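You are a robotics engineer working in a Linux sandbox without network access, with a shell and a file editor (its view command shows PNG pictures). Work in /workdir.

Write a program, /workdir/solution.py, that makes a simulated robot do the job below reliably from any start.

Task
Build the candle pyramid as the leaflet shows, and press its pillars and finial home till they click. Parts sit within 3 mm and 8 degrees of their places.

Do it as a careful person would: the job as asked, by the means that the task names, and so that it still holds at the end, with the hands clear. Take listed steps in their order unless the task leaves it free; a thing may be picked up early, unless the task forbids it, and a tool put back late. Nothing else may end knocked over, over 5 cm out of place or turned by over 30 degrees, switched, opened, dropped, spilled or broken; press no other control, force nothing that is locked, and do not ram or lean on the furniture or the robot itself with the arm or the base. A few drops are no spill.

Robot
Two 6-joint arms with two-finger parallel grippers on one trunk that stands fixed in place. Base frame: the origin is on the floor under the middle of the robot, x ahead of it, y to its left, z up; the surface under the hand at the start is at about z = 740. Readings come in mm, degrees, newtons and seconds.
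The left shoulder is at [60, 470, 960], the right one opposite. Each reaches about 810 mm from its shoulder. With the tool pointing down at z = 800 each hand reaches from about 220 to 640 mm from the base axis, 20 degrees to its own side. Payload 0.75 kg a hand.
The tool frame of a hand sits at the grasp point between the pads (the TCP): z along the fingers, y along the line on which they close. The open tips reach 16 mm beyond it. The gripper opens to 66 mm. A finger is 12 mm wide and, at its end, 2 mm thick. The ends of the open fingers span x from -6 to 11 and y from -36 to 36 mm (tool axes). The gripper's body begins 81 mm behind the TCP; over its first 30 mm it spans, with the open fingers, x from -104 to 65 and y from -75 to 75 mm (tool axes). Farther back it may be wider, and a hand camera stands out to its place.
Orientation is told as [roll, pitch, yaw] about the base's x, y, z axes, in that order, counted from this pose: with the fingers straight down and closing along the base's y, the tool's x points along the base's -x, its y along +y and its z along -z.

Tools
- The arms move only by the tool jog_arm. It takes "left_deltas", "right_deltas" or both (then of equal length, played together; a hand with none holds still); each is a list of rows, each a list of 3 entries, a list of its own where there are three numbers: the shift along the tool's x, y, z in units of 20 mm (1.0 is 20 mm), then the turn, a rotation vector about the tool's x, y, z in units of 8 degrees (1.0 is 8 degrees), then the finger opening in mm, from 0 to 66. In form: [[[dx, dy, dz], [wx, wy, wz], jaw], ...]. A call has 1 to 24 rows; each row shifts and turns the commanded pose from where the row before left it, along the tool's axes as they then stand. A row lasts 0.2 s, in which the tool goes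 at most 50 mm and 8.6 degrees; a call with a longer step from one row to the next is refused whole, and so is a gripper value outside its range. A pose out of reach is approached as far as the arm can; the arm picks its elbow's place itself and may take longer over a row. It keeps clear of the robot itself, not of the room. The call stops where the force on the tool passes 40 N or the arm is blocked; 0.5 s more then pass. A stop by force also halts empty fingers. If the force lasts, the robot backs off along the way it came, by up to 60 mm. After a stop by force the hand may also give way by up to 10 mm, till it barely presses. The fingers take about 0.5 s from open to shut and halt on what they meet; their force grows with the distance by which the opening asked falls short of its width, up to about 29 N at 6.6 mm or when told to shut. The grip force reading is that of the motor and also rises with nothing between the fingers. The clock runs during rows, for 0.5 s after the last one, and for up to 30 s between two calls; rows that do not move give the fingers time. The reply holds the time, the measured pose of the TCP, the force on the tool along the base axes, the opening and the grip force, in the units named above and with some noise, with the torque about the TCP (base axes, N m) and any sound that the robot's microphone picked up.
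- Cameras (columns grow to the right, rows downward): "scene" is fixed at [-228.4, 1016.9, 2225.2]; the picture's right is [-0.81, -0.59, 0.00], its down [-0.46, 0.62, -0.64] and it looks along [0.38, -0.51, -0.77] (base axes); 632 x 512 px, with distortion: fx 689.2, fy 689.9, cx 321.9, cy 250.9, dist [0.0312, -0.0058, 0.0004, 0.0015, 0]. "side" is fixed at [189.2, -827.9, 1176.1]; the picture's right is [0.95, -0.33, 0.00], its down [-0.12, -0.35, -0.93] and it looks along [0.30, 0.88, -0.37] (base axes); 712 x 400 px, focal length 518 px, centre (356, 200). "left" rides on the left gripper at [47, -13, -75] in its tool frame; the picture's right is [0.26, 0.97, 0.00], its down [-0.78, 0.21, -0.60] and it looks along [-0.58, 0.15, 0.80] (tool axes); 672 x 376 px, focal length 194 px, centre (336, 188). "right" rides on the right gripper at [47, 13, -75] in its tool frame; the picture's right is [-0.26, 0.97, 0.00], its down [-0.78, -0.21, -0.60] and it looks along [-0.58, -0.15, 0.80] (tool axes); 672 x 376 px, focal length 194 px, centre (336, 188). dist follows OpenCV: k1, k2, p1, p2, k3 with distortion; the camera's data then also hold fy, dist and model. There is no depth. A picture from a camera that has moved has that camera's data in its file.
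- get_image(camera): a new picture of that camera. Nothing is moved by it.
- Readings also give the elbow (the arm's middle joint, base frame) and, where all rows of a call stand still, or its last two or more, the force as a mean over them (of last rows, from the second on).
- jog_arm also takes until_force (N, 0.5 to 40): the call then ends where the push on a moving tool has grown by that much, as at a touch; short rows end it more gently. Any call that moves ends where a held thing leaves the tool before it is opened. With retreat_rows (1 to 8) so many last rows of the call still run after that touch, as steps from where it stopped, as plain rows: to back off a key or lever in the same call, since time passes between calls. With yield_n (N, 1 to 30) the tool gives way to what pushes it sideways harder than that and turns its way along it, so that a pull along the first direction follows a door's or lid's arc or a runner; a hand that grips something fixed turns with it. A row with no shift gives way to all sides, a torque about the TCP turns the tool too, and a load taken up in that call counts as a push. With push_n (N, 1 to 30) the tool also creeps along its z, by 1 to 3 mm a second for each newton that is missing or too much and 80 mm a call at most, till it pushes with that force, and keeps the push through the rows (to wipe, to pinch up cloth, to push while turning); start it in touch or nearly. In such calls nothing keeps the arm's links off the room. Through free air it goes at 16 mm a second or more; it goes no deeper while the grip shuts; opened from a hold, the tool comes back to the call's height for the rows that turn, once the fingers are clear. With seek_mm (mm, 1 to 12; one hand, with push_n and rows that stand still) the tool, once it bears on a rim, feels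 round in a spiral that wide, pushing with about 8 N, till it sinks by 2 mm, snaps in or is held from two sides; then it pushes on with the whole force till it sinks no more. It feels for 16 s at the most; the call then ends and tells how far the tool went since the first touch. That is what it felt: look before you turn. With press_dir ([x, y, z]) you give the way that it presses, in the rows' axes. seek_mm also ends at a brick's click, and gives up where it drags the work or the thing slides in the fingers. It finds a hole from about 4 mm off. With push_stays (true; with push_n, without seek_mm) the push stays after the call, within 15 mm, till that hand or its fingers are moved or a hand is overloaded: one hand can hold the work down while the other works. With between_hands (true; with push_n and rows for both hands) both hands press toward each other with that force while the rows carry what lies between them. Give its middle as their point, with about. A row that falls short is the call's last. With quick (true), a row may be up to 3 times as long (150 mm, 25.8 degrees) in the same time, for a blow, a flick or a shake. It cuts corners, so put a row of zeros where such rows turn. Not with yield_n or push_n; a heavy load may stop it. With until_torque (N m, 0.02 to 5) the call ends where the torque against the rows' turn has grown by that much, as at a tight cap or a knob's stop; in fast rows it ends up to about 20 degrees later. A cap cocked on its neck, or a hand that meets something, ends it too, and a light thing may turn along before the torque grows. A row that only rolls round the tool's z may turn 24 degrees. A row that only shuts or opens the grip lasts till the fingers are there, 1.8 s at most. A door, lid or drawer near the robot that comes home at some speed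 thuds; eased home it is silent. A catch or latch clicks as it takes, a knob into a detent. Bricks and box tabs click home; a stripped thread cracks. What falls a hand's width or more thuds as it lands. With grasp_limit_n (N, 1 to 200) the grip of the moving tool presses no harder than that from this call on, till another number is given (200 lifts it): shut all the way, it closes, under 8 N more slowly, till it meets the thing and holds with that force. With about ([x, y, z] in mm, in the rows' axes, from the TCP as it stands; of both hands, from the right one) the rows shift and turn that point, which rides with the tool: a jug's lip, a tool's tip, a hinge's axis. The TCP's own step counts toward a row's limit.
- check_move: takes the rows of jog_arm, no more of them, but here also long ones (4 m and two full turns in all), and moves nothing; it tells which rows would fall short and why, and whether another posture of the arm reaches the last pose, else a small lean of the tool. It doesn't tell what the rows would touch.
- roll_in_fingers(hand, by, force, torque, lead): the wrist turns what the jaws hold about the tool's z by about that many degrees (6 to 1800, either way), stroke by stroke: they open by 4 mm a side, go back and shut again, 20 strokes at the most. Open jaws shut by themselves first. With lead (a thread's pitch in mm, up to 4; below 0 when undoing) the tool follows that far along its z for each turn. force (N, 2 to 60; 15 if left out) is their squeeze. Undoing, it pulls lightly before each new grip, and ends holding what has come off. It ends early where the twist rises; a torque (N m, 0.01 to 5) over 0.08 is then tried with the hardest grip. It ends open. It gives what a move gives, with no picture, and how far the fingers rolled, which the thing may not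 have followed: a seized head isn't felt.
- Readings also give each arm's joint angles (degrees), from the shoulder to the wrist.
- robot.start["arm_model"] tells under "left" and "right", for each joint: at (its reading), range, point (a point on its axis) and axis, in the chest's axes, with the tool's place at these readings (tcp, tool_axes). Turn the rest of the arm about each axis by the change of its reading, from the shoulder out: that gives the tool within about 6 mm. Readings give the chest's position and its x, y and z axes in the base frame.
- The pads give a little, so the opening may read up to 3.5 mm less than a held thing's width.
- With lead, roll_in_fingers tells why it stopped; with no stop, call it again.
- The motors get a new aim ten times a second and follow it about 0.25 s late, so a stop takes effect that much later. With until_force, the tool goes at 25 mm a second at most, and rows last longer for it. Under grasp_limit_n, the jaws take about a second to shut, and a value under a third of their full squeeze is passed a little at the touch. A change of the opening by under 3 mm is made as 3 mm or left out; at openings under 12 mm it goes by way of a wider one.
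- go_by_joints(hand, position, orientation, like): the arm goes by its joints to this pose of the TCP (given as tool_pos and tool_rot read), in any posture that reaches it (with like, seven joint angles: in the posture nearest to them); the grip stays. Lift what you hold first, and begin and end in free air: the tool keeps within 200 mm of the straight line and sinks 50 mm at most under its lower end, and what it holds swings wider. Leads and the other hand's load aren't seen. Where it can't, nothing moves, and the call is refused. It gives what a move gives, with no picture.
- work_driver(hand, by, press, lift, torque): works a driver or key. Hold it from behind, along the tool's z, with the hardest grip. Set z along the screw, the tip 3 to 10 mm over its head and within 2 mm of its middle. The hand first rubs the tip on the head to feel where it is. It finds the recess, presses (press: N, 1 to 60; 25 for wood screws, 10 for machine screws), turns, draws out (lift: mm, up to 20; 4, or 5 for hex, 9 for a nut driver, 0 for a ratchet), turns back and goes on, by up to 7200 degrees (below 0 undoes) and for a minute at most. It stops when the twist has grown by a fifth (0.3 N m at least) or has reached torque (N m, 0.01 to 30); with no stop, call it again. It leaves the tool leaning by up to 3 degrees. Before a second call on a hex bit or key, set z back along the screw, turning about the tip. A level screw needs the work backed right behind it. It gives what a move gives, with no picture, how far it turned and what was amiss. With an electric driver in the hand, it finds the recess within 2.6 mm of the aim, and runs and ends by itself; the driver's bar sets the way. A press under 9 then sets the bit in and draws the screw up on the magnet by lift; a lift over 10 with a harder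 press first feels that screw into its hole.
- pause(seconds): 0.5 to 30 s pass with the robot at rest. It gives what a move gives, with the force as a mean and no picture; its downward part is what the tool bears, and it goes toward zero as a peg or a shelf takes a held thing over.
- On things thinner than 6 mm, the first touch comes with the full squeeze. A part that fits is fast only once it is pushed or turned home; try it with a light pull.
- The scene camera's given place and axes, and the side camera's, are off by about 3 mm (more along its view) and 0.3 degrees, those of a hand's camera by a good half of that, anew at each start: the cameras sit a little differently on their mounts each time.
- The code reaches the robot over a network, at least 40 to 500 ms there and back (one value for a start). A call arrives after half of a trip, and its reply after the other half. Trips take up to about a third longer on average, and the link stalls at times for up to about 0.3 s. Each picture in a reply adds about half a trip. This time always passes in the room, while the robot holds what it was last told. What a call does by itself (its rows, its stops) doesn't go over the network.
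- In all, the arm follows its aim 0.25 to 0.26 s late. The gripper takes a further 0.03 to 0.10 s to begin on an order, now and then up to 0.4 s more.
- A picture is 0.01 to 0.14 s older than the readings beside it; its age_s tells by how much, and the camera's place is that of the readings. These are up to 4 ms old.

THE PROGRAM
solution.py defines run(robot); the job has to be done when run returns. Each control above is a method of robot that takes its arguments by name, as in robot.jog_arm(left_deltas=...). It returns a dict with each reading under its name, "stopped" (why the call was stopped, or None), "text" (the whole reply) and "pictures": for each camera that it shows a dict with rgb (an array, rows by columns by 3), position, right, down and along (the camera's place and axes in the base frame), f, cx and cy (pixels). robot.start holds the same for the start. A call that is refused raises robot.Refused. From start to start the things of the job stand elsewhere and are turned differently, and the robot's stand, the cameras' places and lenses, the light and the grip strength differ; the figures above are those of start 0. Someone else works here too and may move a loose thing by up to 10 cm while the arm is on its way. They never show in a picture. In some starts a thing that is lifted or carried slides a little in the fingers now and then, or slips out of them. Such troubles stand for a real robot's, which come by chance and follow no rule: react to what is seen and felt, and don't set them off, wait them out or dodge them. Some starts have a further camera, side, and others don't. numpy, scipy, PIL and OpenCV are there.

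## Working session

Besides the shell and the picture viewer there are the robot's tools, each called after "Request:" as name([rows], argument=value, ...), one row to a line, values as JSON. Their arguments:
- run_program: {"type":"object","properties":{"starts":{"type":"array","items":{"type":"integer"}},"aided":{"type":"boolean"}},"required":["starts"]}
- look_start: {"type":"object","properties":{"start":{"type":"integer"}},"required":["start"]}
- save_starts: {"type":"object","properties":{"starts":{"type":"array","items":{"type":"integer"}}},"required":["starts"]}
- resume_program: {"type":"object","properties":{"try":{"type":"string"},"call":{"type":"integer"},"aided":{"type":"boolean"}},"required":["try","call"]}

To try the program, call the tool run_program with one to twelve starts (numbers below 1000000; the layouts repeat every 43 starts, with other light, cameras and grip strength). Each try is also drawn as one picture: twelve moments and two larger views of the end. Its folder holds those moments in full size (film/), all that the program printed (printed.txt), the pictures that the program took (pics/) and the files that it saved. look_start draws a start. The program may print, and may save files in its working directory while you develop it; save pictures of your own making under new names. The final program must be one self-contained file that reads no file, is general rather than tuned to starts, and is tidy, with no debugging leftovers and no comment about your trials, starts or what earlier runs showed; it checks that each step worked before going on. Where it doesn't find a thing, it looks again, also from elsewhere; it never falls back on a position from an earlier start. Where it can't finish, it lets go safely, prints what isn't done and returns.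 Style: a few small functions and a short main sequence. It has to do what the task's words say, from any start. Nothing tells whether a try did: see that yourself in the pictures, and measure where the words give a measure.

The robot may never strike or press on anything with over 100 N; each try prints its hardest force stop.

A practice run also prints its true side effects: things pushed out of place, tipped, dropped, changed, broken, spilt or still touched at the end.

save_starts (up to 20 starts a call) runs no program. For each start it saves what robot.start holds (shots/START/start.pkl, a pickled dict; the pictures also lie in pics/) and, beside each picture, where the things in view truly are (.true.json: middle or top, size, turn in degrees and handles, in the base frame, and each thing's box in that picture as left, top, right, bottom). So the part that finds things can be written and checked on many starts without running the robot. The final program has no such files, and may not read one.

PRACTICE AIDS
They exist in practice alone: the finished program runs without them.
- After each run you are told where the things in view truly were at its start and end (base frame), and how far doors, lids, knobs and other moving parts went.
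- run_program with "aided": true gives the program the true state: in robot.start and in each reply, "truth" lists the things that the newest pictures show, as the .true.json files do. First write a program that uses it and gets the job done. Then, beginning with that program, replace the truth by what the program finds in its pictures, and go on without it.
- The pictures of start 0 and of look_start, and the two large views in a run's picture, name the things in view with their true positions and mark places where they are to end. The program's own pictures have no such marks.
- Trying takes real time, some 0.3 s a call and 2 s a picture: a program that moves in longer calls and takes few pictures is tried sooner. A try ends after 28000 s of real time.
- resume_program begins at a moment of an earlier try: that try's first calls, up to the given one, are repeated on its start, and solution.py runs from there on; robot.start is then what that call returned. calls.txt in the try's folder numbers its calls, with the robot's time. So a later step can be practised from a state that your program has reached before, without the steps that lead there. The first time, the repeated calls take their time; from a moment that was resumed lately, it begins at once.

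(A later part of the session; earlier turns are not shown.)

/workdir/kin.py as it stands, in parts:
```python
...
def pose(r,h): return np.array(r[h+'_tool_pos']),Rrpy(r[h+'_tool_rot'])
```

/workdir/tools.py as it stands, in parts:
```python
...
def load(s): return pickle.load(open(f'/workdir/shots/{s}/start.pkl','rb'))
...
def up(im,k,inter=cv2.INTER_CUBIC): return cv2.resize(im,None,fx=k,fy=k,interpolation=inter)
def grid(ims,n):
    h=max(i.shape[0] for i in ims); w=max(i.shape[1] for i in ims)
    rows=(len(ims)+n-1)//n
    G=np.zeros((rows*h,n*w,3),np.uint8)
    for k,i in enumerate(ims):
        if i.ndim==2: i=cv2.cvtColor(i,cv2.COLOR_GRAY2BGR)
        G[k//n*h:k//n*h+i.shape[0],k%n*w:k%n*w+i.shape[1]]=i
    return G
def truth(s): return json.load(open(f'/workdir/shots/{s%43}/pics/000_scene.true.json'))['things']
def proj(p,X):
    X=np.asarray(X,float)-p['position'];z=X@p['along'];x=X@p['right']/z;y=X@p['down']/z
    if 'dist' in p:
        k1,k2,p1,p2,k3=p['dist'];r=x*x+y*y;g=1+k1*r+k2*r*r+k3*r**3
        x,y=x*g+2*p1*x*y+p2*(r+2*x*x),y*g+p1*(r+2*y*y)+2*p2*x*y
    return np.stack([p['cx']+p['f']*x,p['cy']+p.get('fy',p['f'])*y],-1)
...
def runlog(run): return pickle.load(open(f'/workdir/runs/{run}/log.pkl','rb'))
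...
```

View /workdir/v/a.png

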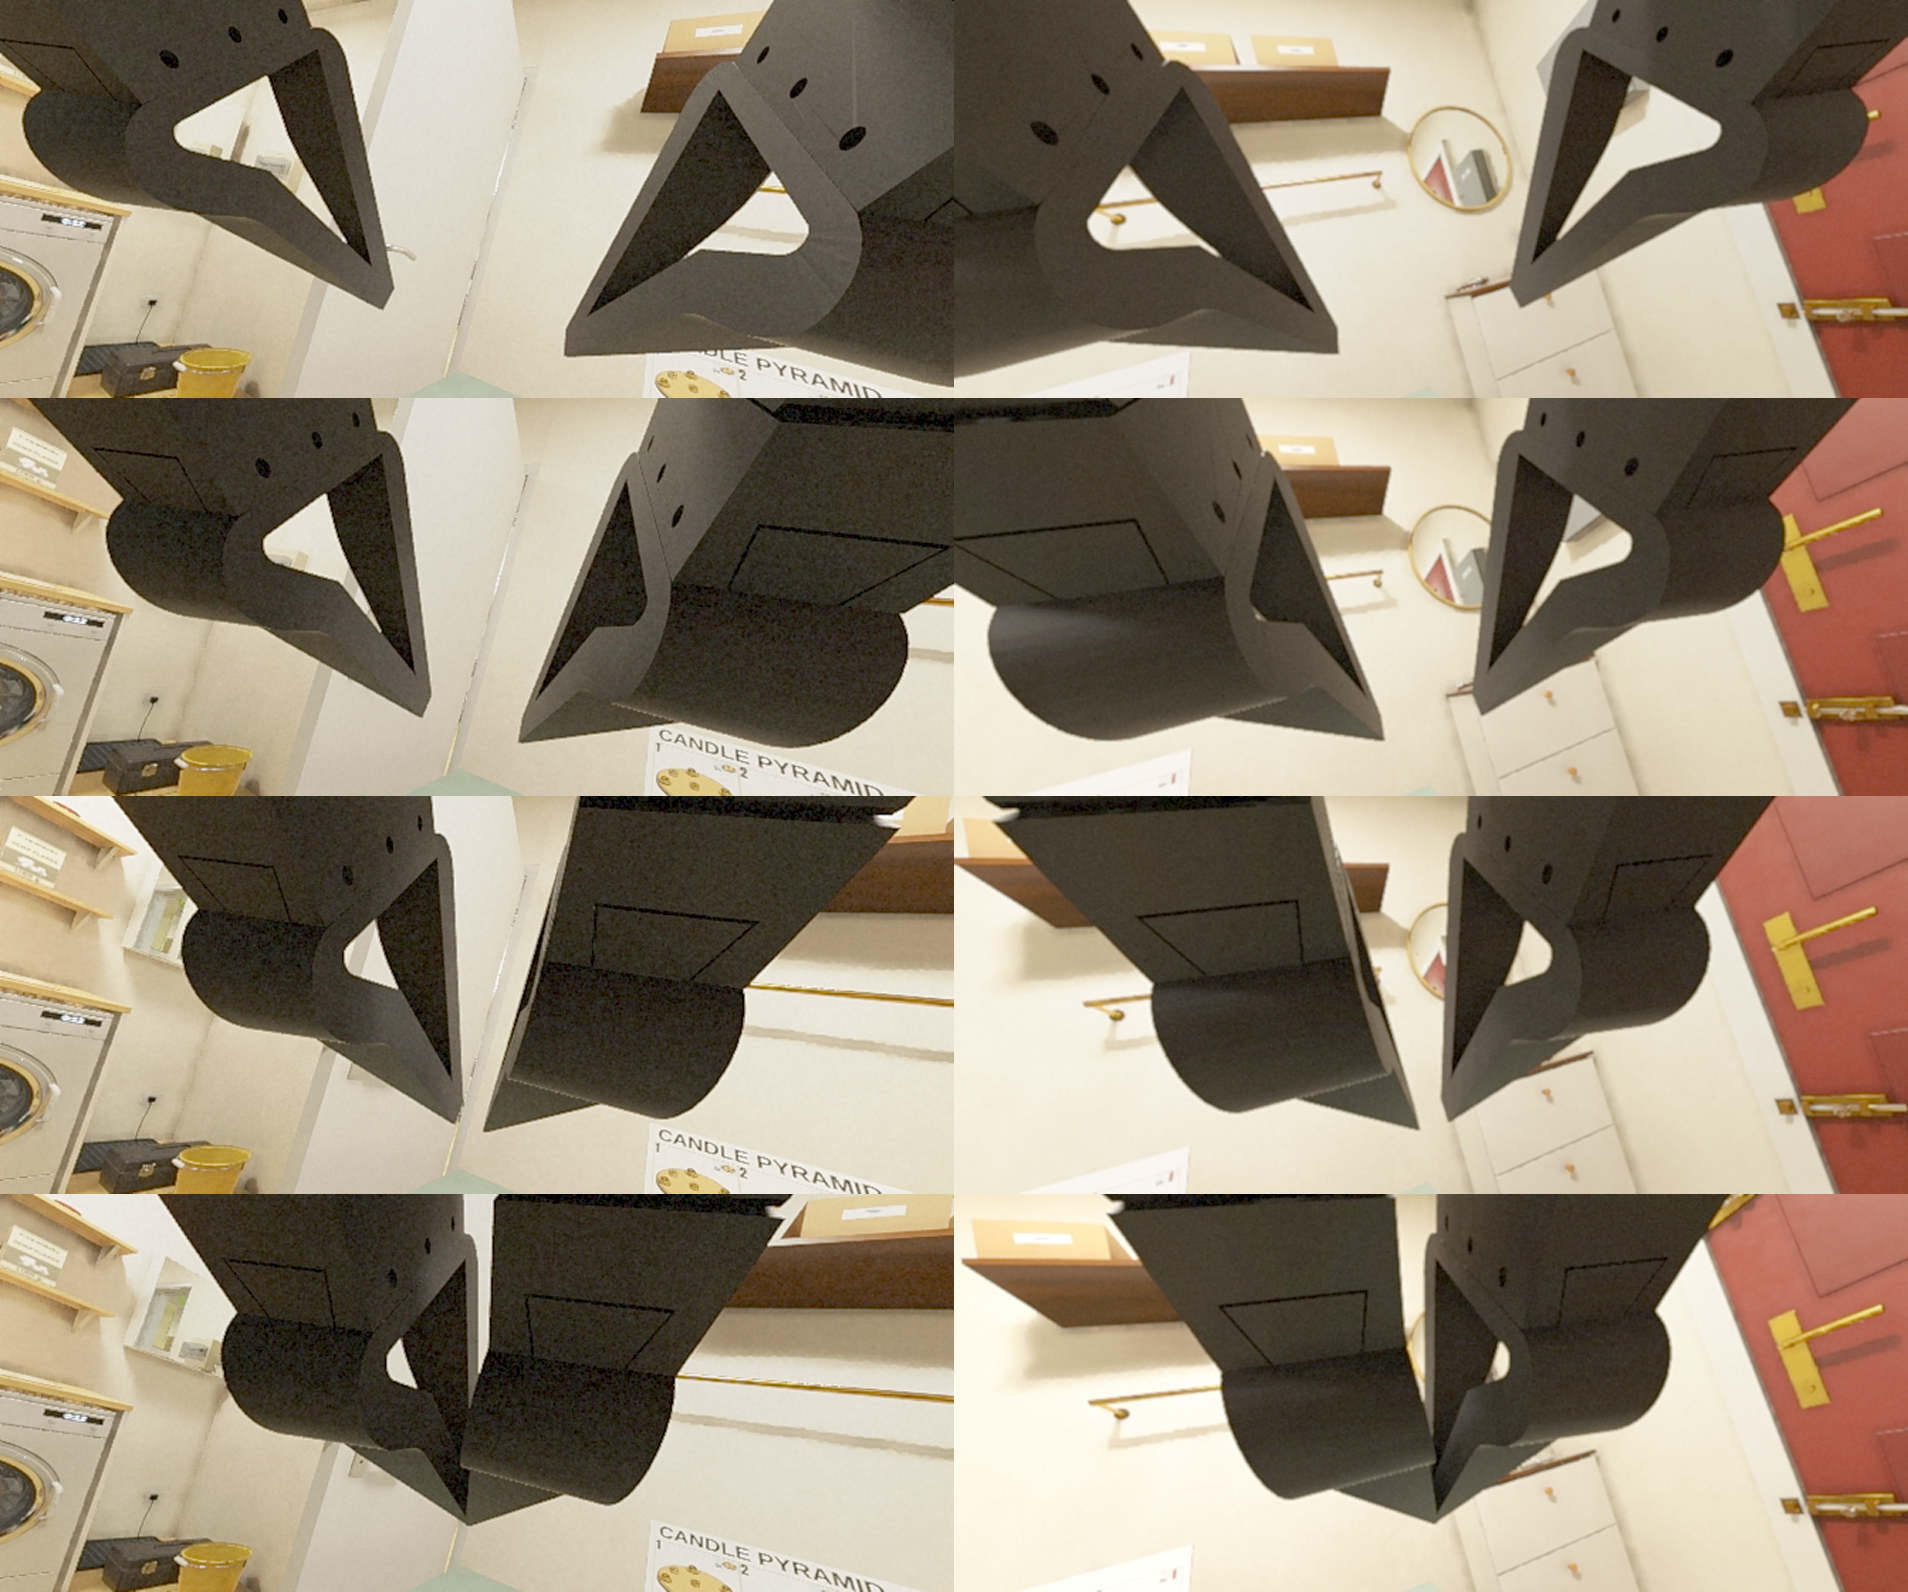

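```bash
cd /workdir; cat > /tmp/tri.py <<'E'
import sys; sys.path.insert(0,'/workdir')
from tools import *
from kin import *
from scipy.optimize import least_squares
L=[e for e in runlog('008_start0') if e['kind']=='pic']
e=L[0];p=e['pic'];tp,tR=pose(e['r'],'left')
cam=dict(p,position=tR.T@(p['position']-tp),right=tR.T@p['right'],down=tR.T@p['down'],along=tR.T@p['along'])
print(cam['position'],p['cx'],p['cy'],p['f'])
def px(a,b): return np.array([671-((a+.5)/1.42-.5),375-((b+.5)/1.42-.5)])
F={'tip+':[(66,1,383,309),(66,-1,566,356),(35,1,423,318),(35,-1,520,344),(10,-1,484,1132-796),(0,1,468,1525-1194)],
'tip-':[(66,1,394,289),(66,-1,567,329),(35,1,431,299),(35,-1,522,318)],
'apex':[(66,1,371,263),(66,-1,589,316),(35,1,414,278),(35,-1,536,302),(10,1,450,1085-796)],
'holetop':[(66,1,317,54),(66,-1,719,89),(35,1,384,54),(35,-1,627,81),(10,1,436,858-796)],
'top':[(66,1,338,35),(66,-1,712,70),(35,1,397,40),(35,-1,627,62),(10,1,448,840-796)],
'knuckle in':[(66,1,141,104),(66,-1,859,211),(35,1,238,117),(35,-1,671,185),(10,1,323,927-796),(10,-1,543,962-796),(0,-1,490,1352-1194)],
'knuckle out':[(66,1,38,90),(35,1,121,104),(35,-1,896,612-398),(10,1,198,909-796),(10,-1,744,988-796),(0,1,236,1313-1194),(0,-1,673,1376-1194)],
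'kink':[(66,1,255,219),(66,-1,693,314),(35,1,326,631-398),(35,-1,584,690-398),(10,1,386,1043-796)],
'holekink':[(66,1,271,169),(66,-1,700,250),(35,1,337,581-398),(35,-1,597,627-398)],
'low in':[(10,-1,507,1078-796),(0,-1,463,1466-1194),(35,-1,612,702-398)],
'low out':[(10,-1,668,1118-796),(0,-1,609,1504-1194),(35,-1,790,746-398)],
'up out':[(10,-1,897,826-796),(0,-1,772,1220-1194)],
'screw':[(66,1,169,59),(66,-1,852,138),(35,1,263,69),(35,-1,678,117),(10,1,348,78)],
}
for k,obs in F.items():
    f=lambda v:np.concatenate([proj(cam,[v[0],s*(w/2+v[1]),v[2]])-px(a,b) for w,s,a,b in obs])
    r=least_squares(f,[5,0,-20]);print(k,np.round(r.x,1),np.round(r.fun,1))
E
python /tmp/tri.py
```

```text
[ 47.86976126 -12.77823073 -74.6127521 ] 336.0 188.0 194.2
tip+ [ 9.4  0.9 19.5] [-0.  -0.4  1.4  0.7  1.3 -0.8  0.5  0.2 -0.5  0.7  1.1  0.4]
tip- [ 0.2  0.5 18.6] [ 0.1  0.3  1.2 -0.2  0.2  1.1 -0.4 -0.8]
apex [ 3.8  2.4 -0.2] [ 0.4 -2.5  0.9  0.1  0.3  1.2  0.4 -1.4  0.   3.1]
holetop [-16.1   7.7 -53.8] [-0.9  2.6  0.6 -0.6  1.7 -1.8 -0.1  0.1 -0.3  0. ]
top [-25.    8.1 -54.3] [ 0.4 -0.3  0.8  1.   0.2 -0.5 -0.6  0.6  0.1 -0.9]
knuckle in [ 21.4   7.8 -57.9] [ 1.3 -0.2  0.8 -0.5  1.4 -1.2  0.7  1.  -0.8 -0.6  1.4  1.2 -2.9  0.5]
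knuckle out [ 21.4  26.  -58. ] [-0.8  1.1 -1.2  2.2  0.  -1.5 -0.1  0.6  5.6 -0.2  3.8  1.4 -3.8 -1.2]
kink [ 20.7   6.5 -36.5] [ 0.5 -0.4  2.3  1.   1.5 -1.  -1.2  1.2  0.8 -0.3]
holekink [ 11.8   6.5 -41.6] [ 1.1 -1.2  0.1  1.3 -1.  -0.  -0.4 -0.5]
low in [ 29.2   6.4 -46.8] [ 1.7  0.7 -1.3 -0.3 -0.4 -0.4]
low out [ 29.9  24.1 -46.7] [ 4.5  1.  -3.6 -0.1 -1.  -0.9]
up out [ 27.6  22.1 -70.9] [ 0.1 -1.4 -0.1  1.4]
screw [ 13.8   8.1 -60.8] [-0.3  0.3  0.2  0.7  0.3 -0.2  0.2  0.   0.9 -0.7]
```

```bash
mkdir -p /workdir/src; cd /workdir; cat > src/p1_geo.py <<'E'
# ---------------------------------------------------------------- geometry

UP = np.array([0.0, 0.0, 1.0])
TABLE_Z = 740.0
BOARD_Z = 748.0


def unit(v):
    return v / np.maximum(np.linalg.norm(v, axis=-1, keepdims=True), 1e-9)


def shift(x=0.0, y=0.0, z=0.0):
    T = np.eye(4)
    T[:3, 3] = x, y, z
    return T


def turn(axis, degrees):
    """Rotation about the x, y or z axis as a 4 x 4 pose."""
    i, j = {"x": (1, 2), "y": (2, 0), "z": (0, 1)}[axis]
    T = np.eye(4)
    T[i, i] = T[j, j] = math.cos(math.radians(degrees))
    T[j, i] = math.sin(math.radians(degrees))
    T[i, j] = -T[j, i]
    return T


def pose(position, rotation):
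    T = np.eye(4)
    T[:3, :3], T[:3, 3] = rotation, position
    return T


def inverse(T):
    return pose(-T[:3, :3].T @ T[:3, 3], T[:3, :3].T)


def apply(T, points):
    return np.asarray(points, float) @ T[:3, :3].T + T[:3, 3]


def nudged(T, step):
    """T shifted by step[:3] (mm) and turned about its origin by step[3:] (degrees), in outer axes."""
    return pose(T[:3, 3] + step[:3], cv2.Rodrigues(np.radians(step[3:]))[0] @ T[:3, :3])


def step_between(A, B):
    """The step that nudges A into B."""
    spin = Rotation.from_matrix(B[:3, :3] @ A[:3, :3].T).as_rotvec(degrees=True)
    return np.r_[B[:3, 3] - A[:3, 3], spin]


def angle_between(a, b):
    return math.degrees(math.acos(np.clip(unit(a) @ unit(b), -1, 1)))


def bearing(v):
    return math.degrees(math.atan2(v[1], v[0]))


E
cat > src/p2_shapes.py <<'E'
# ---------------------------------------------------------------- shapes

TABLE, BOARD, WOOD, BLADE, WHITE, RED, GREEN, BRASS, HOLE, BLACK = range(10)


def turned(colour, *profile, at=(0, 0)):
    """A convex solid of revolution from (z, radius) pairs."""
    n = 8 * int(np.clip(round(max(r for _, r in profile) ** 0.5 * 0.8), 2, 8))
    a = np.arange(n) * 2 * np.pi / n
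    grow = 2 / (1 + math.cos(np.pi / n))
    rings = [np.c_[at[0] + grow * r * np.cos(a), at[1] + grow * r * np.sin(a), 0 * a + z] for z, r in profile]
    return [(colour, np.array(rings))]


def rod(colour, z0, z1, radius, at=(0, 0)):
    return turned(colour, (z0, radius), (z1, radius), at=at)


def socket(colour, z0, z1, radius, bore, at=(0, 0)):
    return rod(colour, z0, z1, radius, at) + rod(HOLE, z1, z1 + 0.05, bore, at)


def stack(colour, *levels):
    """A convex solid from rectangles (z, x0, x1, y0, y1)."""
    rings = [[(x0, y0, z), (x1, y0, z), (x1, y1, z), (x0, y1, z)] for z, x0, x1, y0, y1 in levels]
    return [(colour, np.array(rings, float))]


def block(colour, x0, x1, y0, y1, z0, z1):
    return stack(colour, (z0, x0, x1, y0, y1), (z1, x0, x1, y0, y1))


def leaf(colour, thickness, *outline):
    """A flat convex solid that is symmetric about x, from (x, half width) pairs."""
    ring = [(x, -w) for x, w in outline] + [(x, w) for x, w in outline[::-1]]
    return [(colour, np.array([[(x, y, z) for x, y in ring] for z in (-thickness / 2, thickness / 2)]))]


def copies(solids, poses):
    return [(colour, apply(T, rings)) for T in poses for colour, rings in solids]


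def mirrored(solids):
    return [(colour, rings[:, ::-1] * [1, -1, 1]) for colour, rings in solids]


class Shape:
    """Convex solids with the face planes and edges that are needed to draw them."""

    def __init__(self, solids):
        self.solids = solids
        self.colours = np.array([colour for colour, _ in solids])
        self.planes, edges = [], []
        for _, rings in solids:
            after = np.roll(rings, -1, 1)
            side = unit(np.cross(after[:-1] - rings[:-1] + after[1:] - rings[1:], rings[1:] - rings[:-1]))
            cap = np.ones_like(rings[:1]) * unit(np.cross(rings[0], after[0]).sum(0))
            faces = np.concatenate([-cap, side, cap])
            normals = np.vstack([-cap[0, 0], cap[0, 0], *side])
            anchors = np.vstack([rings[0, 0], rings[-1, 0], *rings[:-1]])
            self.planes.append((normals, (normals * anchors).sum(1)))
            edges.append(np.stack([rings, after, faces[:-1], faces[1:]], 2).reshape(-1, 4, 3))
            edges.append(np.stack([rings[:-1], rings[1:], side, np.roll(side, 1, 1)], 2).reshape(-1, 4, 3))
        self.edges = np.concatenate(edges)
        self.sharp = (self.edges[:, 2] * self.edges[:, 3]).sum(1) < 0.75
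        low = np.array([rings.min((0, 1)) for _, rings in solids])
        high = np.array([rings.max((0, 1)) for _, rings in solids])
        self.corners = np.stack([np.where(pick, high, low) for pick in np.ndindex(2, 2, 2)], 1)
        self.middle = (low.min(0) + high.max(0)) / 2
        self.radius = np.linalg.norm(high.max(0) - self.middle)

    def cast(self, origin, rays, k):
        """Distance along each ray to solid k (inf for a miss) and the normal there."""
        normals, offsets = self.planes[k]
        slope = rays @ normals.T + 1e-12
        t = (offsets - normals @ origin) / slope
        entries = np.where(slope < 0, t, -np.inf)
        face = entries.argmax(1)
        enter = entries[np.arange(len(rays)), face]
        hit = (enter < np.where(slope > 0, t, np.inf).min(1)) & (enter > 0)
        return np.where(hit, enter, np.inf), normals[face]


E
cat > src/p3_parts.txt <<'E'
CUPS = [(x * 50~, y * 60~) for x in (1, -1) for y in (1, -1)]
PILLAR_SOCKETS = [(x * 66~, 0) for x in (1, -1)]
FIGURE_SOCKETS = [turn("z", 0 + 120 * k) @ shift(31~) for k in range(3)]
SLOTS = [turn("z", 60 * k) @ shift(18~) for k in range(6)]
CANDLE_STANDS = [(0, y) for y in (93, 31, -31, -93)]
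PILLAR_STANDS = [(82~, 93~), (82~, -3~)]
SPINDLE_STAND = (82~, -97~)
VANE_STANDS = [shift(-180~ + 48 * k, 149~, 18~) @ turn("z", -90) for k in range(6)]
FINIAL_STAND = (-31~, -60~)
DISC = 16~

SOLIDS = {
    "base": rod(WOOD, 0, 4~, 97~) + rod(RED, 4~, 10~, 98~) + rod(WOOD, 10~, DISC, 97~)
    + socket(BRASS, DISC, 31~, 10~, 4.3~)
    + copies(socket(WOOD, DISC, 27~, 10~, 4.5~), [shift(*at) for at in PILLAR_SOCKETS])
    + copies(rod(BRASS, DISC, 17.5~, 14.5~) + socket(BRASS, DISC, 28~, 9.5~, 7.5~), [shift(*at) for at in CUPS]),
    "turntable": rod(BRASS, 0, 18, 3) + rod(WHITE, 18~, 23~, 44~) + socket(WOOD, 23~, 42~, 7.5~, 3.3~)
    + copies(socket(WOOD, 23~, 31~, 8~, 4.2~), FIGURE_SOCKETS),
    "fir": rod(WOOD, 0, 8, 3.5~) + rod(WOOD, 8~, 14, 5.5~) + turned(GREEN, (14~, 12~), (28, 5~))
    + turned(GREEN, (27~, 10.5~), (41, 4~)) + turned(GREEN, (40~, 8~), (57~, 0.5)),
    "toadstool": rod(WOOD, 0, 8, 3.5~) + rod(WHITE, 8~, 30, 7.5~)
    + turned(RED, (29~, 12.5~), (34, 12~), (40, 9~), (45~, 3)),
    "snowman": rod(WOOD, 0, 8, 3.5~) + turned(WHITE, (8~, 6.5~), (12, 10~), (17, 11~), (22, 10~), (28, 5.5~))
    + turned(WHITE, (27, 5.5~), (31, 8~), (37, 8~), (41, 6~)) + rod(BLACK, 41~, 43~, 8.7~) + rod(BLACK, 43, 52~, 5.3~),
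    "candle": turned(RED, (0, 6.8~), (57~, 6.8~), (65~, 1.2~)),
    "pillar": rod(WOOD, 0, 10, 4) + rod(WOOD, 10~, 14, 8~) + rod(RED, 14~, 18~, 8.5~) + rod(WOOD, 18, 23~, 8~)
    + turned(WOOD, (23, 5.5~), (45~, 7.5~), (75~, 6~)) + turned(WOOD, (75, 6~), (85~, 5~))
    + turned(WOOD, (85, 5~), (92~, 8~), (104, 8~)) + rod(RED, 104~, 108~, 8.5~) + rod(WOOD, 108, 113~, 8~)
    + rod(WOOD, 113, 125~, 4~),
    "spindle": rod(BRASS, 0, 110, 2.5~) + rod(RED, 108~, 119, 7~) + rod(RED, 119~, 121~, 14~)
    + turned(BRASS, (121, 3.7~), (135, 3.7~), (137~, 2)),
    "yoke": block(RED, -60, 60, -7~, 7~, 1~, 9~)
    + copies(socket(WOOD, 0, 10~, 12~, 5~), [shift(*at) for at in PILLAR_SOCKETS]) + socket(WOOD, 0, 10~, 12~, 4~),
    "hub": rod(WOOD, 0, 19~, 27~) + rod(WOOD, 19, 28~, 3~) + copies(block(HOLE, -5~, 5~, -2.5~, 2.5~, 19, 19.05), SLOTS),
    "vane": block(WOOD, -5~, 5~, -2, 2, -10~, 0) + block(WOOD, -5~, 22~, -2~, 2~, 0~, 17~)
    + copies(leaf(BLADE, 1.5, (20~, 7~), (82~, 24~), (88~, 20~), (91~, 5~)), [shift(0, 0, 9~) @ turn("x", 50~)]),
    "finial": socket(RED, 0, 10~, 7.5~, 3) + rod(RED, 10, 30, 5.5~) + turned(RED, (28~, 5.5), (31~, 7.5~), (35~, 7.5~), (45~, 0.7)),
    "right board": block(BOARD, -184~, 112~, -132~, 128~, -8, 0)
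    + copies(socket(BOARD, 0, 8~, 11.5~, 7.5), [shift(*at) for at in CANDLE_STANDS])
    + copies(rod(BOARD, 0, 10~, 8.5~), [shift(*at) for at in PILLAR_STANDS])
    + rod(BOARD, 0, 16~, 6.5~, SPINDLE_STAND),
    "left board": block(BOARD, -210~, 86~, -90~, 170~, -8, 0) + socket(BOARD, 0, 7~, 12~, 8~, FINIAL_STAND)
    + copies(block(BOARD, -9~, 9~, -6~, 6~, -18, -6~), VANE_STANDS),
    "finger": stack(BLACK, (-37, -19.5~, 21~, 6~, 20~), (18~, 0~, 9.3~, 0.7~, 2.7~))
    + stack(BLACK, (-75, -25~, 29~, 8~, 25~), (-56, -25~, 21~, 8~, 25~)) + stack(BLACK, (-56, -25~, 21, 8~, 25), (-37, -19.5~, 21, 6~, 20))
    + copies(rod(BLACK, 6.5~, 25~, 10.5~), [shift(19~, 0, -49~) @ turn("x", -90)]),
}
E
cat > src/p4_view.py <<'E'
# ---------------------------------------------------------------- pictures

SAMPLE_GAP = 2.5
SEARCH = np.arange(-8.0, 8.1, 0.5)


class Body:
    """A thing with its shape and its pose in the base frame."""

    def __init__(self, kind, T):
        self.kind, self.T = kind, T
        self.shape = SHAPES[kind]


def colour_features(rgb):
    r, g, b = np.moveaxis(np.log(rgb + 10.0), -1, 0)
    return np.stack([(r + g + b) / 3, r - g, b - g], -1)


def colour_table():
    """For 64 levels of red, green and blue: how well each colour class explains them (0 to 1)."""
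    features = colour_features(np.moveaxis(np.mgrid[2:256:4, 2:256:4, 2:256:4], 0, -1).reshape(-1, 3))
    fit = np.zeros((len(features), BLACK + 1), np.float32)
    for colour, mean, root in COLOURS:
        z = (features - mean) @ np.array(root)
        fit[:, colour] += abs(np.linalg.det(root)) * (1 + (z * z).sum(1) / 6) ** -4.5
    return (fit / (fit.max(1, keepdims=True) + 0.01)) ** 0.7


class View:
    """One picture of a hand camera, and the camera's pose."""

    def __init__(self, picture, gain=1.0):
        self.rgb = picture["rgb"].astype(np.float32) * np.float32(gain)
        self.f, self.centre = picture["f"], np.array([picture["cx"], picture["cy"]]) - PIXEL_OFFSET
        self.size = np.array(self.rgb.shape[1::-1])
        self.T = pose(picture["position"], np.array([picture[k] for k in ("right", "down", "along")]).T)
        level = np.minimum(cv2.GaussianBlur(self.rgb, (0, 0), 0.6), 255).astype(np.int32) // 4
        self.code = (level[..., 0] * 64 + level[..., 1]) * 64 + level[..., 2]

    def pixels(self, points):
        """Pixels of points in the camera's frame."""
        return self.centre + self.f * points[..., :2] / np.maximum(points[..., 2:], 1.0)

    def project(self, points):
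        return self.pixels(apply(inverse(self.T), points))

    def rays(self, uv):
        return np.c_[(uv - self.centre) / self.f, np.ones(len(uv))] @ self.T[:3, :3].T

    def inside(self, uv, margin=2):
        return ((uv > margin) & (uv < self.size - 1 - margin)).all(-1)

    def agreement(self, uv, colour):
        """How well the pixels at uv show these colours (0 to 1)."""
        u, v = (np.clip(uv[..., k] + 0.5, 0, self.size[k] - 1).astype(int) for k in (0, 1))
        return COLOUR_FIT[self.code[v, u], colour]

    def cast(self, uv, bodies):
        """What the model shows at these pixels: depth, body index (-1: none), colour and normal."""
        rays = self.rays(uv)
        depth = np.where(rays[:, 2] < -0.01, (TABLE_Z - 0.3 - self.T[2, 3]) / np.minimum(rays[:, 2], -0.01), 1e5)
        owner, colour, normal = np.full(len(uv), -1), np.full(len(uv), TABLE), np.tile(UP, (len(uv), 1))
        for i, body in enumerate(bodies):
            corners = apply(inverse(self.T) @ body.T, body.shape.corners)
            box = self.pixels(corners)
            low, high = box.min(1), box.max(1)
            behind = corners[..., 2].min(1) < 1
            low[behind], high[behind] = -1e9, 1e9
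            near = np.flatnonzero(((uv > low.min(0)) & (uv < high.max(0))).all(1))
            if not len(near):
                continue
            origin, local = apply(inverse(body.T), self.T[:3, 3]), rays[near] @ body.T[:3, :3]
            u, v = uv[near].T
            within = (u > low[:, :1]) & (u < high[:, :1]) & (v > low[:, 1:]) & (v < high[:, 1:])
            for k in np.flatnonzero(within.any(1)):
                t, n = body.shape.cast(origin, local[within[k]], k)
                index = near[within[k]]
                closer = t < depth[index]
                index = index[closer]
                depth[index], owner[index], colour[index] = t[closer], i, body.shape.colours[k]
                normal[index] = n[closer] @ body.T[:3, :3].T
        return depth, owner, colour, normal

    def outline(self, body):
        """Evenly spaced points on a body's silhouette and creases, with their directions (camera frame)."""
        T = inverse(self.T) @ body.T
        a, b, first, second = np.moveaxis(body.shape.edges, 1, 0)
        eye = inverse(T)[:3, 3] - a
        front = np.c_[(eye * first).sum(1), (eye * second).sum(1)] > 0
        index = np.flatnonzero((front[:, 0] != front[:, 1]) | (front[:, 0] & body.shape.sharp))
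        a, b = apply(T, a[index]), apply(T, b[index])
        pieces = np.ceil(np.linalg.norm(b - a, axis=1) / 10 + 1e-9).astype(int)
        edge = np.repeat(np.arange(len(index)), pieces)
        start = (np.arange(len(edge)) - (np.cumsum(pieces) - pieces)[edge]) / pieces[edge]
        p, q = (a[edge] + (b - a)[edge] * s[:, None] for s in (start, start + 1 / pieces[edge]))
        seen = (np.minimum(p[:, 2], q[:, 2]) > 15) & (self.inside(self.pixels(p)) | self.inside(self.pixels(q)))
        ends = np.r_[0, np.cumsum(np.linalg.norm(self.pixels(q) - self.pixels(p), axis=1) * seen)]
        at = np.arange(SAMPLE_GAP / 2, ends[-1], SAMPLE_GAP)
        piece = np.searchsorted(ends, at) - 1
        edge = edge[piece]
        along = start[piece] + (at - ends[piece]) / np.diff(ends)[piece] / pieces[edge]
        return a[edge] + (b - a)[edge] * along[:, None], unit(b - a)[edge], np.c_[index[edge], along]


class Edges:
    """The edges of some bodies that the model expects to be visible in a view."""

    def __init__(self, view, bodies, wanted):
        outlines = [view.outline(bodies[i]) for i in wanted]
        self.body = np.repeat(wanted, [len(o[0]) for o in outlines])
        points, tangents, self.source = (np.concatenate(column) for column in zip(*outlines))
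        self.uv, self.depth, self.points = view.pixels(points), points[:, 2], apply(view.T, points)
        self.across = unit((view.pixels(points + 0.1 * tangents) - self.uv)[:, ::-1] * [1, -1])
        self.keep(view.inside(self.uv, 4) & (view.cast(self.uv, bodies)[0] > self.depth - 0.4))
        sides = np.concatenate([self.uv - 0.9 * self.across, self.uv + 0.9 * self.across])
        _, owner, colour, normal = (x.reshape(2, len(self.uv), *x.shape[1:]) for x in view.cast(sides, bodies))
        self.colour, self.owner, self.lit = colour.T, owner.T, normal[1, :, 2] - normal[0, :, 2]
        crease = ((normal[0] * normal[1]).sum(1) < 0.6) & (colour[0] != BLACK)
        self.keep(((colour[0] != colour[1]) | crease) & (self.owner == self.body[:, None]).any(1))

    def keep(self, mask):
        self.__dict__ = {name: value[mask] for name, value in vars(self).items()}

    def evidence(self, view):
        """For each edge and each offset across it: how much the picture looks like this edge there."""
        uv = (self.uv[:, None] + SEARCH[:, None] * self.across[:, None]).astype(np.float32)
        along = (0.8 * self.across[:, None, ::-1] * [1, -1]).astype(np.float32)
        line = sum(cv2.remap(view.rgb, uv + k * along, None, cv2.INTER_CUBIC, borderMode=cv2.BORDER_REPLICATE)
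                   for k in (-1, 0, 1)) / 3
        change = line[:, 3:] + line[:, 2:-1] - line[:, 1:-2] - line[:, :-3]
        slope = np.linalg.norm(change, axis=2) / 3
        left, peak, right = slope[:, :-2], slope[:, 1:-1], slope[:, 2:]
        is_peak = (peak >= left) & (peak > right)
        offset = SEARCH[2:-3] + 0.25 + 0.25 * (left - right) / np.minimum(left - 2 * peak + right, -1e-6) * is_peak
        contrast = peak / (line[:, 2:-3].mean(2) + 50)
        strength = is_peak * contrast ** 2 / (contrast ** 2 + 0.1 ** 2)
        for side, sign in enumerate((-1, 1)):
            beside = self.uv[:, None] + (offset + 1.4 * sign)[..., None] * self.across[:, None]
            strength *= 0.06 + view.agreement(beside, self.colour[:, side, None])
        same = self.colour[:, 0] == self.colour[:, 1]
        brighter = np.where(same, np.tanh(3 * self.lit), np.tanh(4 * np.diff(LIGHTNESS[self.colour])[:, 0]))
        agrees = brighter[:, None] * change[:, 1:-1].sum(2) / (3 ** 1.5 * peak + 1e-6)
        return offset, strength * np.clip(0.8 + agrees, 0.05, 1) * np.where(same, 0.6, 1)[:, None]

    def pull(self, view):
        """Pixels by which each edge moves across itself per mm that its point moves in the base frame."""
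        tilt = -(self.across * (self.uv - view.centre)).sum(1) / view.f
        return view.f / self.depth[:, None] * np.c_[self.across, tilt] @ view.T[:3, :3].T

    def jacobian(self, view, centre):
        """Pixels per mm and degree of a step of the edges' body about this centre."""
        pull = self.pull(view)
        return np.c_[pull, np.cross(self.points - centre, pull) * np.pi / 180]


def soft_match(offset, strength, expected, sigma):
    """The likeliest miss of each edge from its expected offset, and the trust in it."""
    miss = offset - expected[:, None]
    weight = strength * np.exp(-0.5 * (miss / np.reshape(sigma, (-1, 1))) ** 2)
    total = weight.sum(1)
    return (weight * miss).sum(1) / (total + 1e-9), total / (total + 0.15)


E
cat > lib.py <<'E'
import re,math,numpy as np,cv2,json,os
from scipy.spatial.transform import Rotation
G=globals()
def src(n): return open('/workdir/src/'+n).read()
for n in ('p1_geo.py','p2_shapes.py'): exec(compile(src(n),n,'exec'),G)
exec(src('p3_parts.txt').replace('~',''),G)
SOLIDS['finger-']=mirrored(SOLIDS['finger'])
SHAPES={k:Shape(v) for k,v in SOLIDS.items()}
PIXEL_OFFSET=0.5
exec(compile(src('p4_view.py'),'p4_view.py','exec'),G)
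RGB=np.array([(150,172,150),(85,45,25),(205,175,105),(205,195,150),(200,195,188),(160,30,25),(25,80,35),(170,120,30),(45,30,15),(22,22,20)],float)
LIGHTNESS=np.log(RGB.mean(1))
if os.path.exists('/workdir/colours.json'): COLOURS=json.load(open('/workdir/colours.json'))
else:
    COLOURS=[(k,colour_features(RGB[k]*g),np.diag([1/.3,1/.1,1/.15])*(0.5 if k in(RED,BRASS,HOLE,GREEN) else 1)) for k in range(10) for g in (1,.5)]
COLOUR_FIT=colour_table()
E
cat > vt.py <<'E'
from lib import *
from tools import *
import kin
def fingers(tool,w): return [Body('finger',tool@shift(0,w/2)),Body('finger-',tool@shift(0,-w/2))]
def toolpose(r,h): return pose(*kin.pose(r,h))
def flat(x,y,z,yaw): return shift(x,y,z)@turn('z',yaw)
def truth_bodies(s):
    t=truth(s);B=[]
    get=lambda n:[x for x in t if x['name']==n]
    c=get('pyramid candle');yaw=c[0]['yaw']+90;m=np.mean([x['centre'] for x in c],0)
    R=flat(m[0],m[1],748,yaw);B.append(Body('right board',R))
    for a in CANDLE_STANDS:B.append(Body('candle',R@shift(*a)))
    for a in PILLAR_STANDS:B.append(Body('pillar',R@shift(*a)))
    B.append(Body('spindle',R@shift(*SPINDLE_STAND)))
    y=get('yoke')[0];Lb=flat(*y['centre'][:2],748,y['yaw']);B.append(Body('left board',Lb));B.append(Body('yoke',Lb@shift(0,0,8)))
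    for n,k in (('pyramid base','base'),('turntable','turntable'),('wooden fir','fir'),('toadstool','toadstool'),('snowman','snowman'),('rotor hub','hub')):
        for x in get(n):
            if x['tilt']<3:B.append(Body(k,flat(*x['centre'][:2],x['foot_top_z'][0],x['yaw'])))
    for k,x in enumerate(get('vane')):
        if x['tilt']<4 and abs(x['centre'][2]-766)<2:B.append(Body('vane',Lb@VANE_STANDS[k]))
    return B
def overlay(view,E,k=3,box=None,col=None,gamma=.7):
    im=(255*(np.clip(view.rgb[...,::-1],0,255)/255)**gamma).astype('u1');im=up(im,k)
    for i,(u,v) in enumerate(E.uv):
        c=(255,255,0) if col is None else (255*float(col[i]),255*float(col[i]),255*float(1-col[i]))
        cv2.circle(im,(int(((u+.5)*k-.5)*8),int(((v+.5)*k-.5)*8)),7,c,-1,cv2.LINE_AA,3)
    im=im[::-1,::-1]
    if box is not None: im=im[int(box[0]*k):int(box[1]*k),int(box[2]*k):int(box[3]*k)]
    return np.ascontiguousarray(im)
def coarse(view,B,want,rng=22):
    E=Edges(view,B,want);m=E.colour[:,0]!=E.colour[:,1];E.keep(m&(E.colour!=BLACK).all(1))
    if len(E.uv)<30: return 0
    E.keep(np.arange(len(E.uv))%max(1,len(E.uv)//350)==0)
    P=np.concatenate([E.uv-2*E.across,E.uv+2*E.across]);C=np.r_[E.colour[:,0],E.colour[:,1]]
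    d=np.c_[(P-view.centre)/view.f,np.ones(len(P))];n=len(E.uv)
    c=np.zeros(3)
    for st,r in ((.8,(7,7,3)),(.3,(3,3,4))):
        g=np.mgrid[-r[0]:r[0]+1,-r[1]:r[1]+1,-r[2]:r[2]+1].reshape(3,-1).T*[st,st,st*1.6]+c
        Rm=Rotation.from_rotvec(g,degrees=True).as_matrix()
        uv=view.pixels(np.einsum('ni,kij->knj',d,Rm)*100);a=view.agreement(uv,C)
        sc=(a[:,:n]*a[:,n:]).mean(1)-0.0005*(g**2).sum(1);c=g[sc.argmax()]
    view.T=view.T@pose(np.zeros(3),Rotation.from_rotvec(c,degrees=True).as_matrix())
    return sc.max()
def fitcam(view,B,want,prior=(8,8,8,3,3,3),passes=(3,1.5,.8)):
    T0=view.T.copy();W=np.diag(1/np.array(prior,float)**2)
    for s0 in passes:
        E=Edges(view,B,want);E.keep((E.colour!=BLACK).all(1))
        if len(E.uv)<10: return None
        off,st=E.evidence(view);J=-E.jacobian(view,view.T[:3,3]);d=np.zeros(6);d0=step_between(T0,view.T)
        for sg in np.geomspace(s0,max(s0/2.5,.6),6):
            miss,w=soft_match(off,st,J@d,sg);H=(J*w[:,None]).T@J
            d+=np.linalg.solve(H+W,(J*w[:,None]).T@miss-W@(d+d0))
        view.T=nudged(view.T,d)
    return E,w,miss,H
E
cat > /tmp/t1.py <<'E'
import sys; sys.path.insert(0,'/workdir')
from vt import *
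import time
L=[e for e in runlog('006_start43') if e['kind']=='pic'];B=truth_bodies(0);ims=[]
for i in (17,25,20,26):
    e=L[i];h=e['cam'];v=View(e['pic']);T0=v.T.copy();tool=toolpose(e['r'],h);mount=inverse(v.T)@tool
    t=time.time();F=fingers(tool,66);sc=coarse(v,B+F,list(range(len(B))));t1=time.time()
    F=fingers(v.T@mount,66);E,w,miss,H=fitcam(v,B+F,list(range(len(B))));print(i,sc,t1-t,time.time()-t1,len(w),w.mean(),np.round(step_between(T0,v.T),1))
    F=fingers(v.T@mount,66);E=Edges(v,B+F,list(range(len(B)+2)));ims.append(overlay(v,E,2.3,(80,376,160,576)))
cv2.imwrite('/workdir/v/a.png',grid(ims,2))
E
python /tmp/t1.py
```

```text
17 0.200101375548172 0.2017972469329834 0.13256621360778809 1584 0.25805610028270126 [-2.3  4.1  1.4  2.2 -0.5 -1.9]
25 0.24197988777942658 0.2001795768737793 0.12460803985595703 1527 0.3221907171861669 [-6.6  5.1  3.5  1.3  2.  -2. ]
20 0.303222830834198 0.23224186897277832 0.1706681251525879 1202 0.314734087513696 [ 5.6  3.2  6.9 -2.7  2.   2.5]
26 0.32322102566070554 0.2136991024017334 0.145188570022583 1169 0.3632252252305176 [ 4.7  4.4  5.2 -1.1  1.2  4.3]
```

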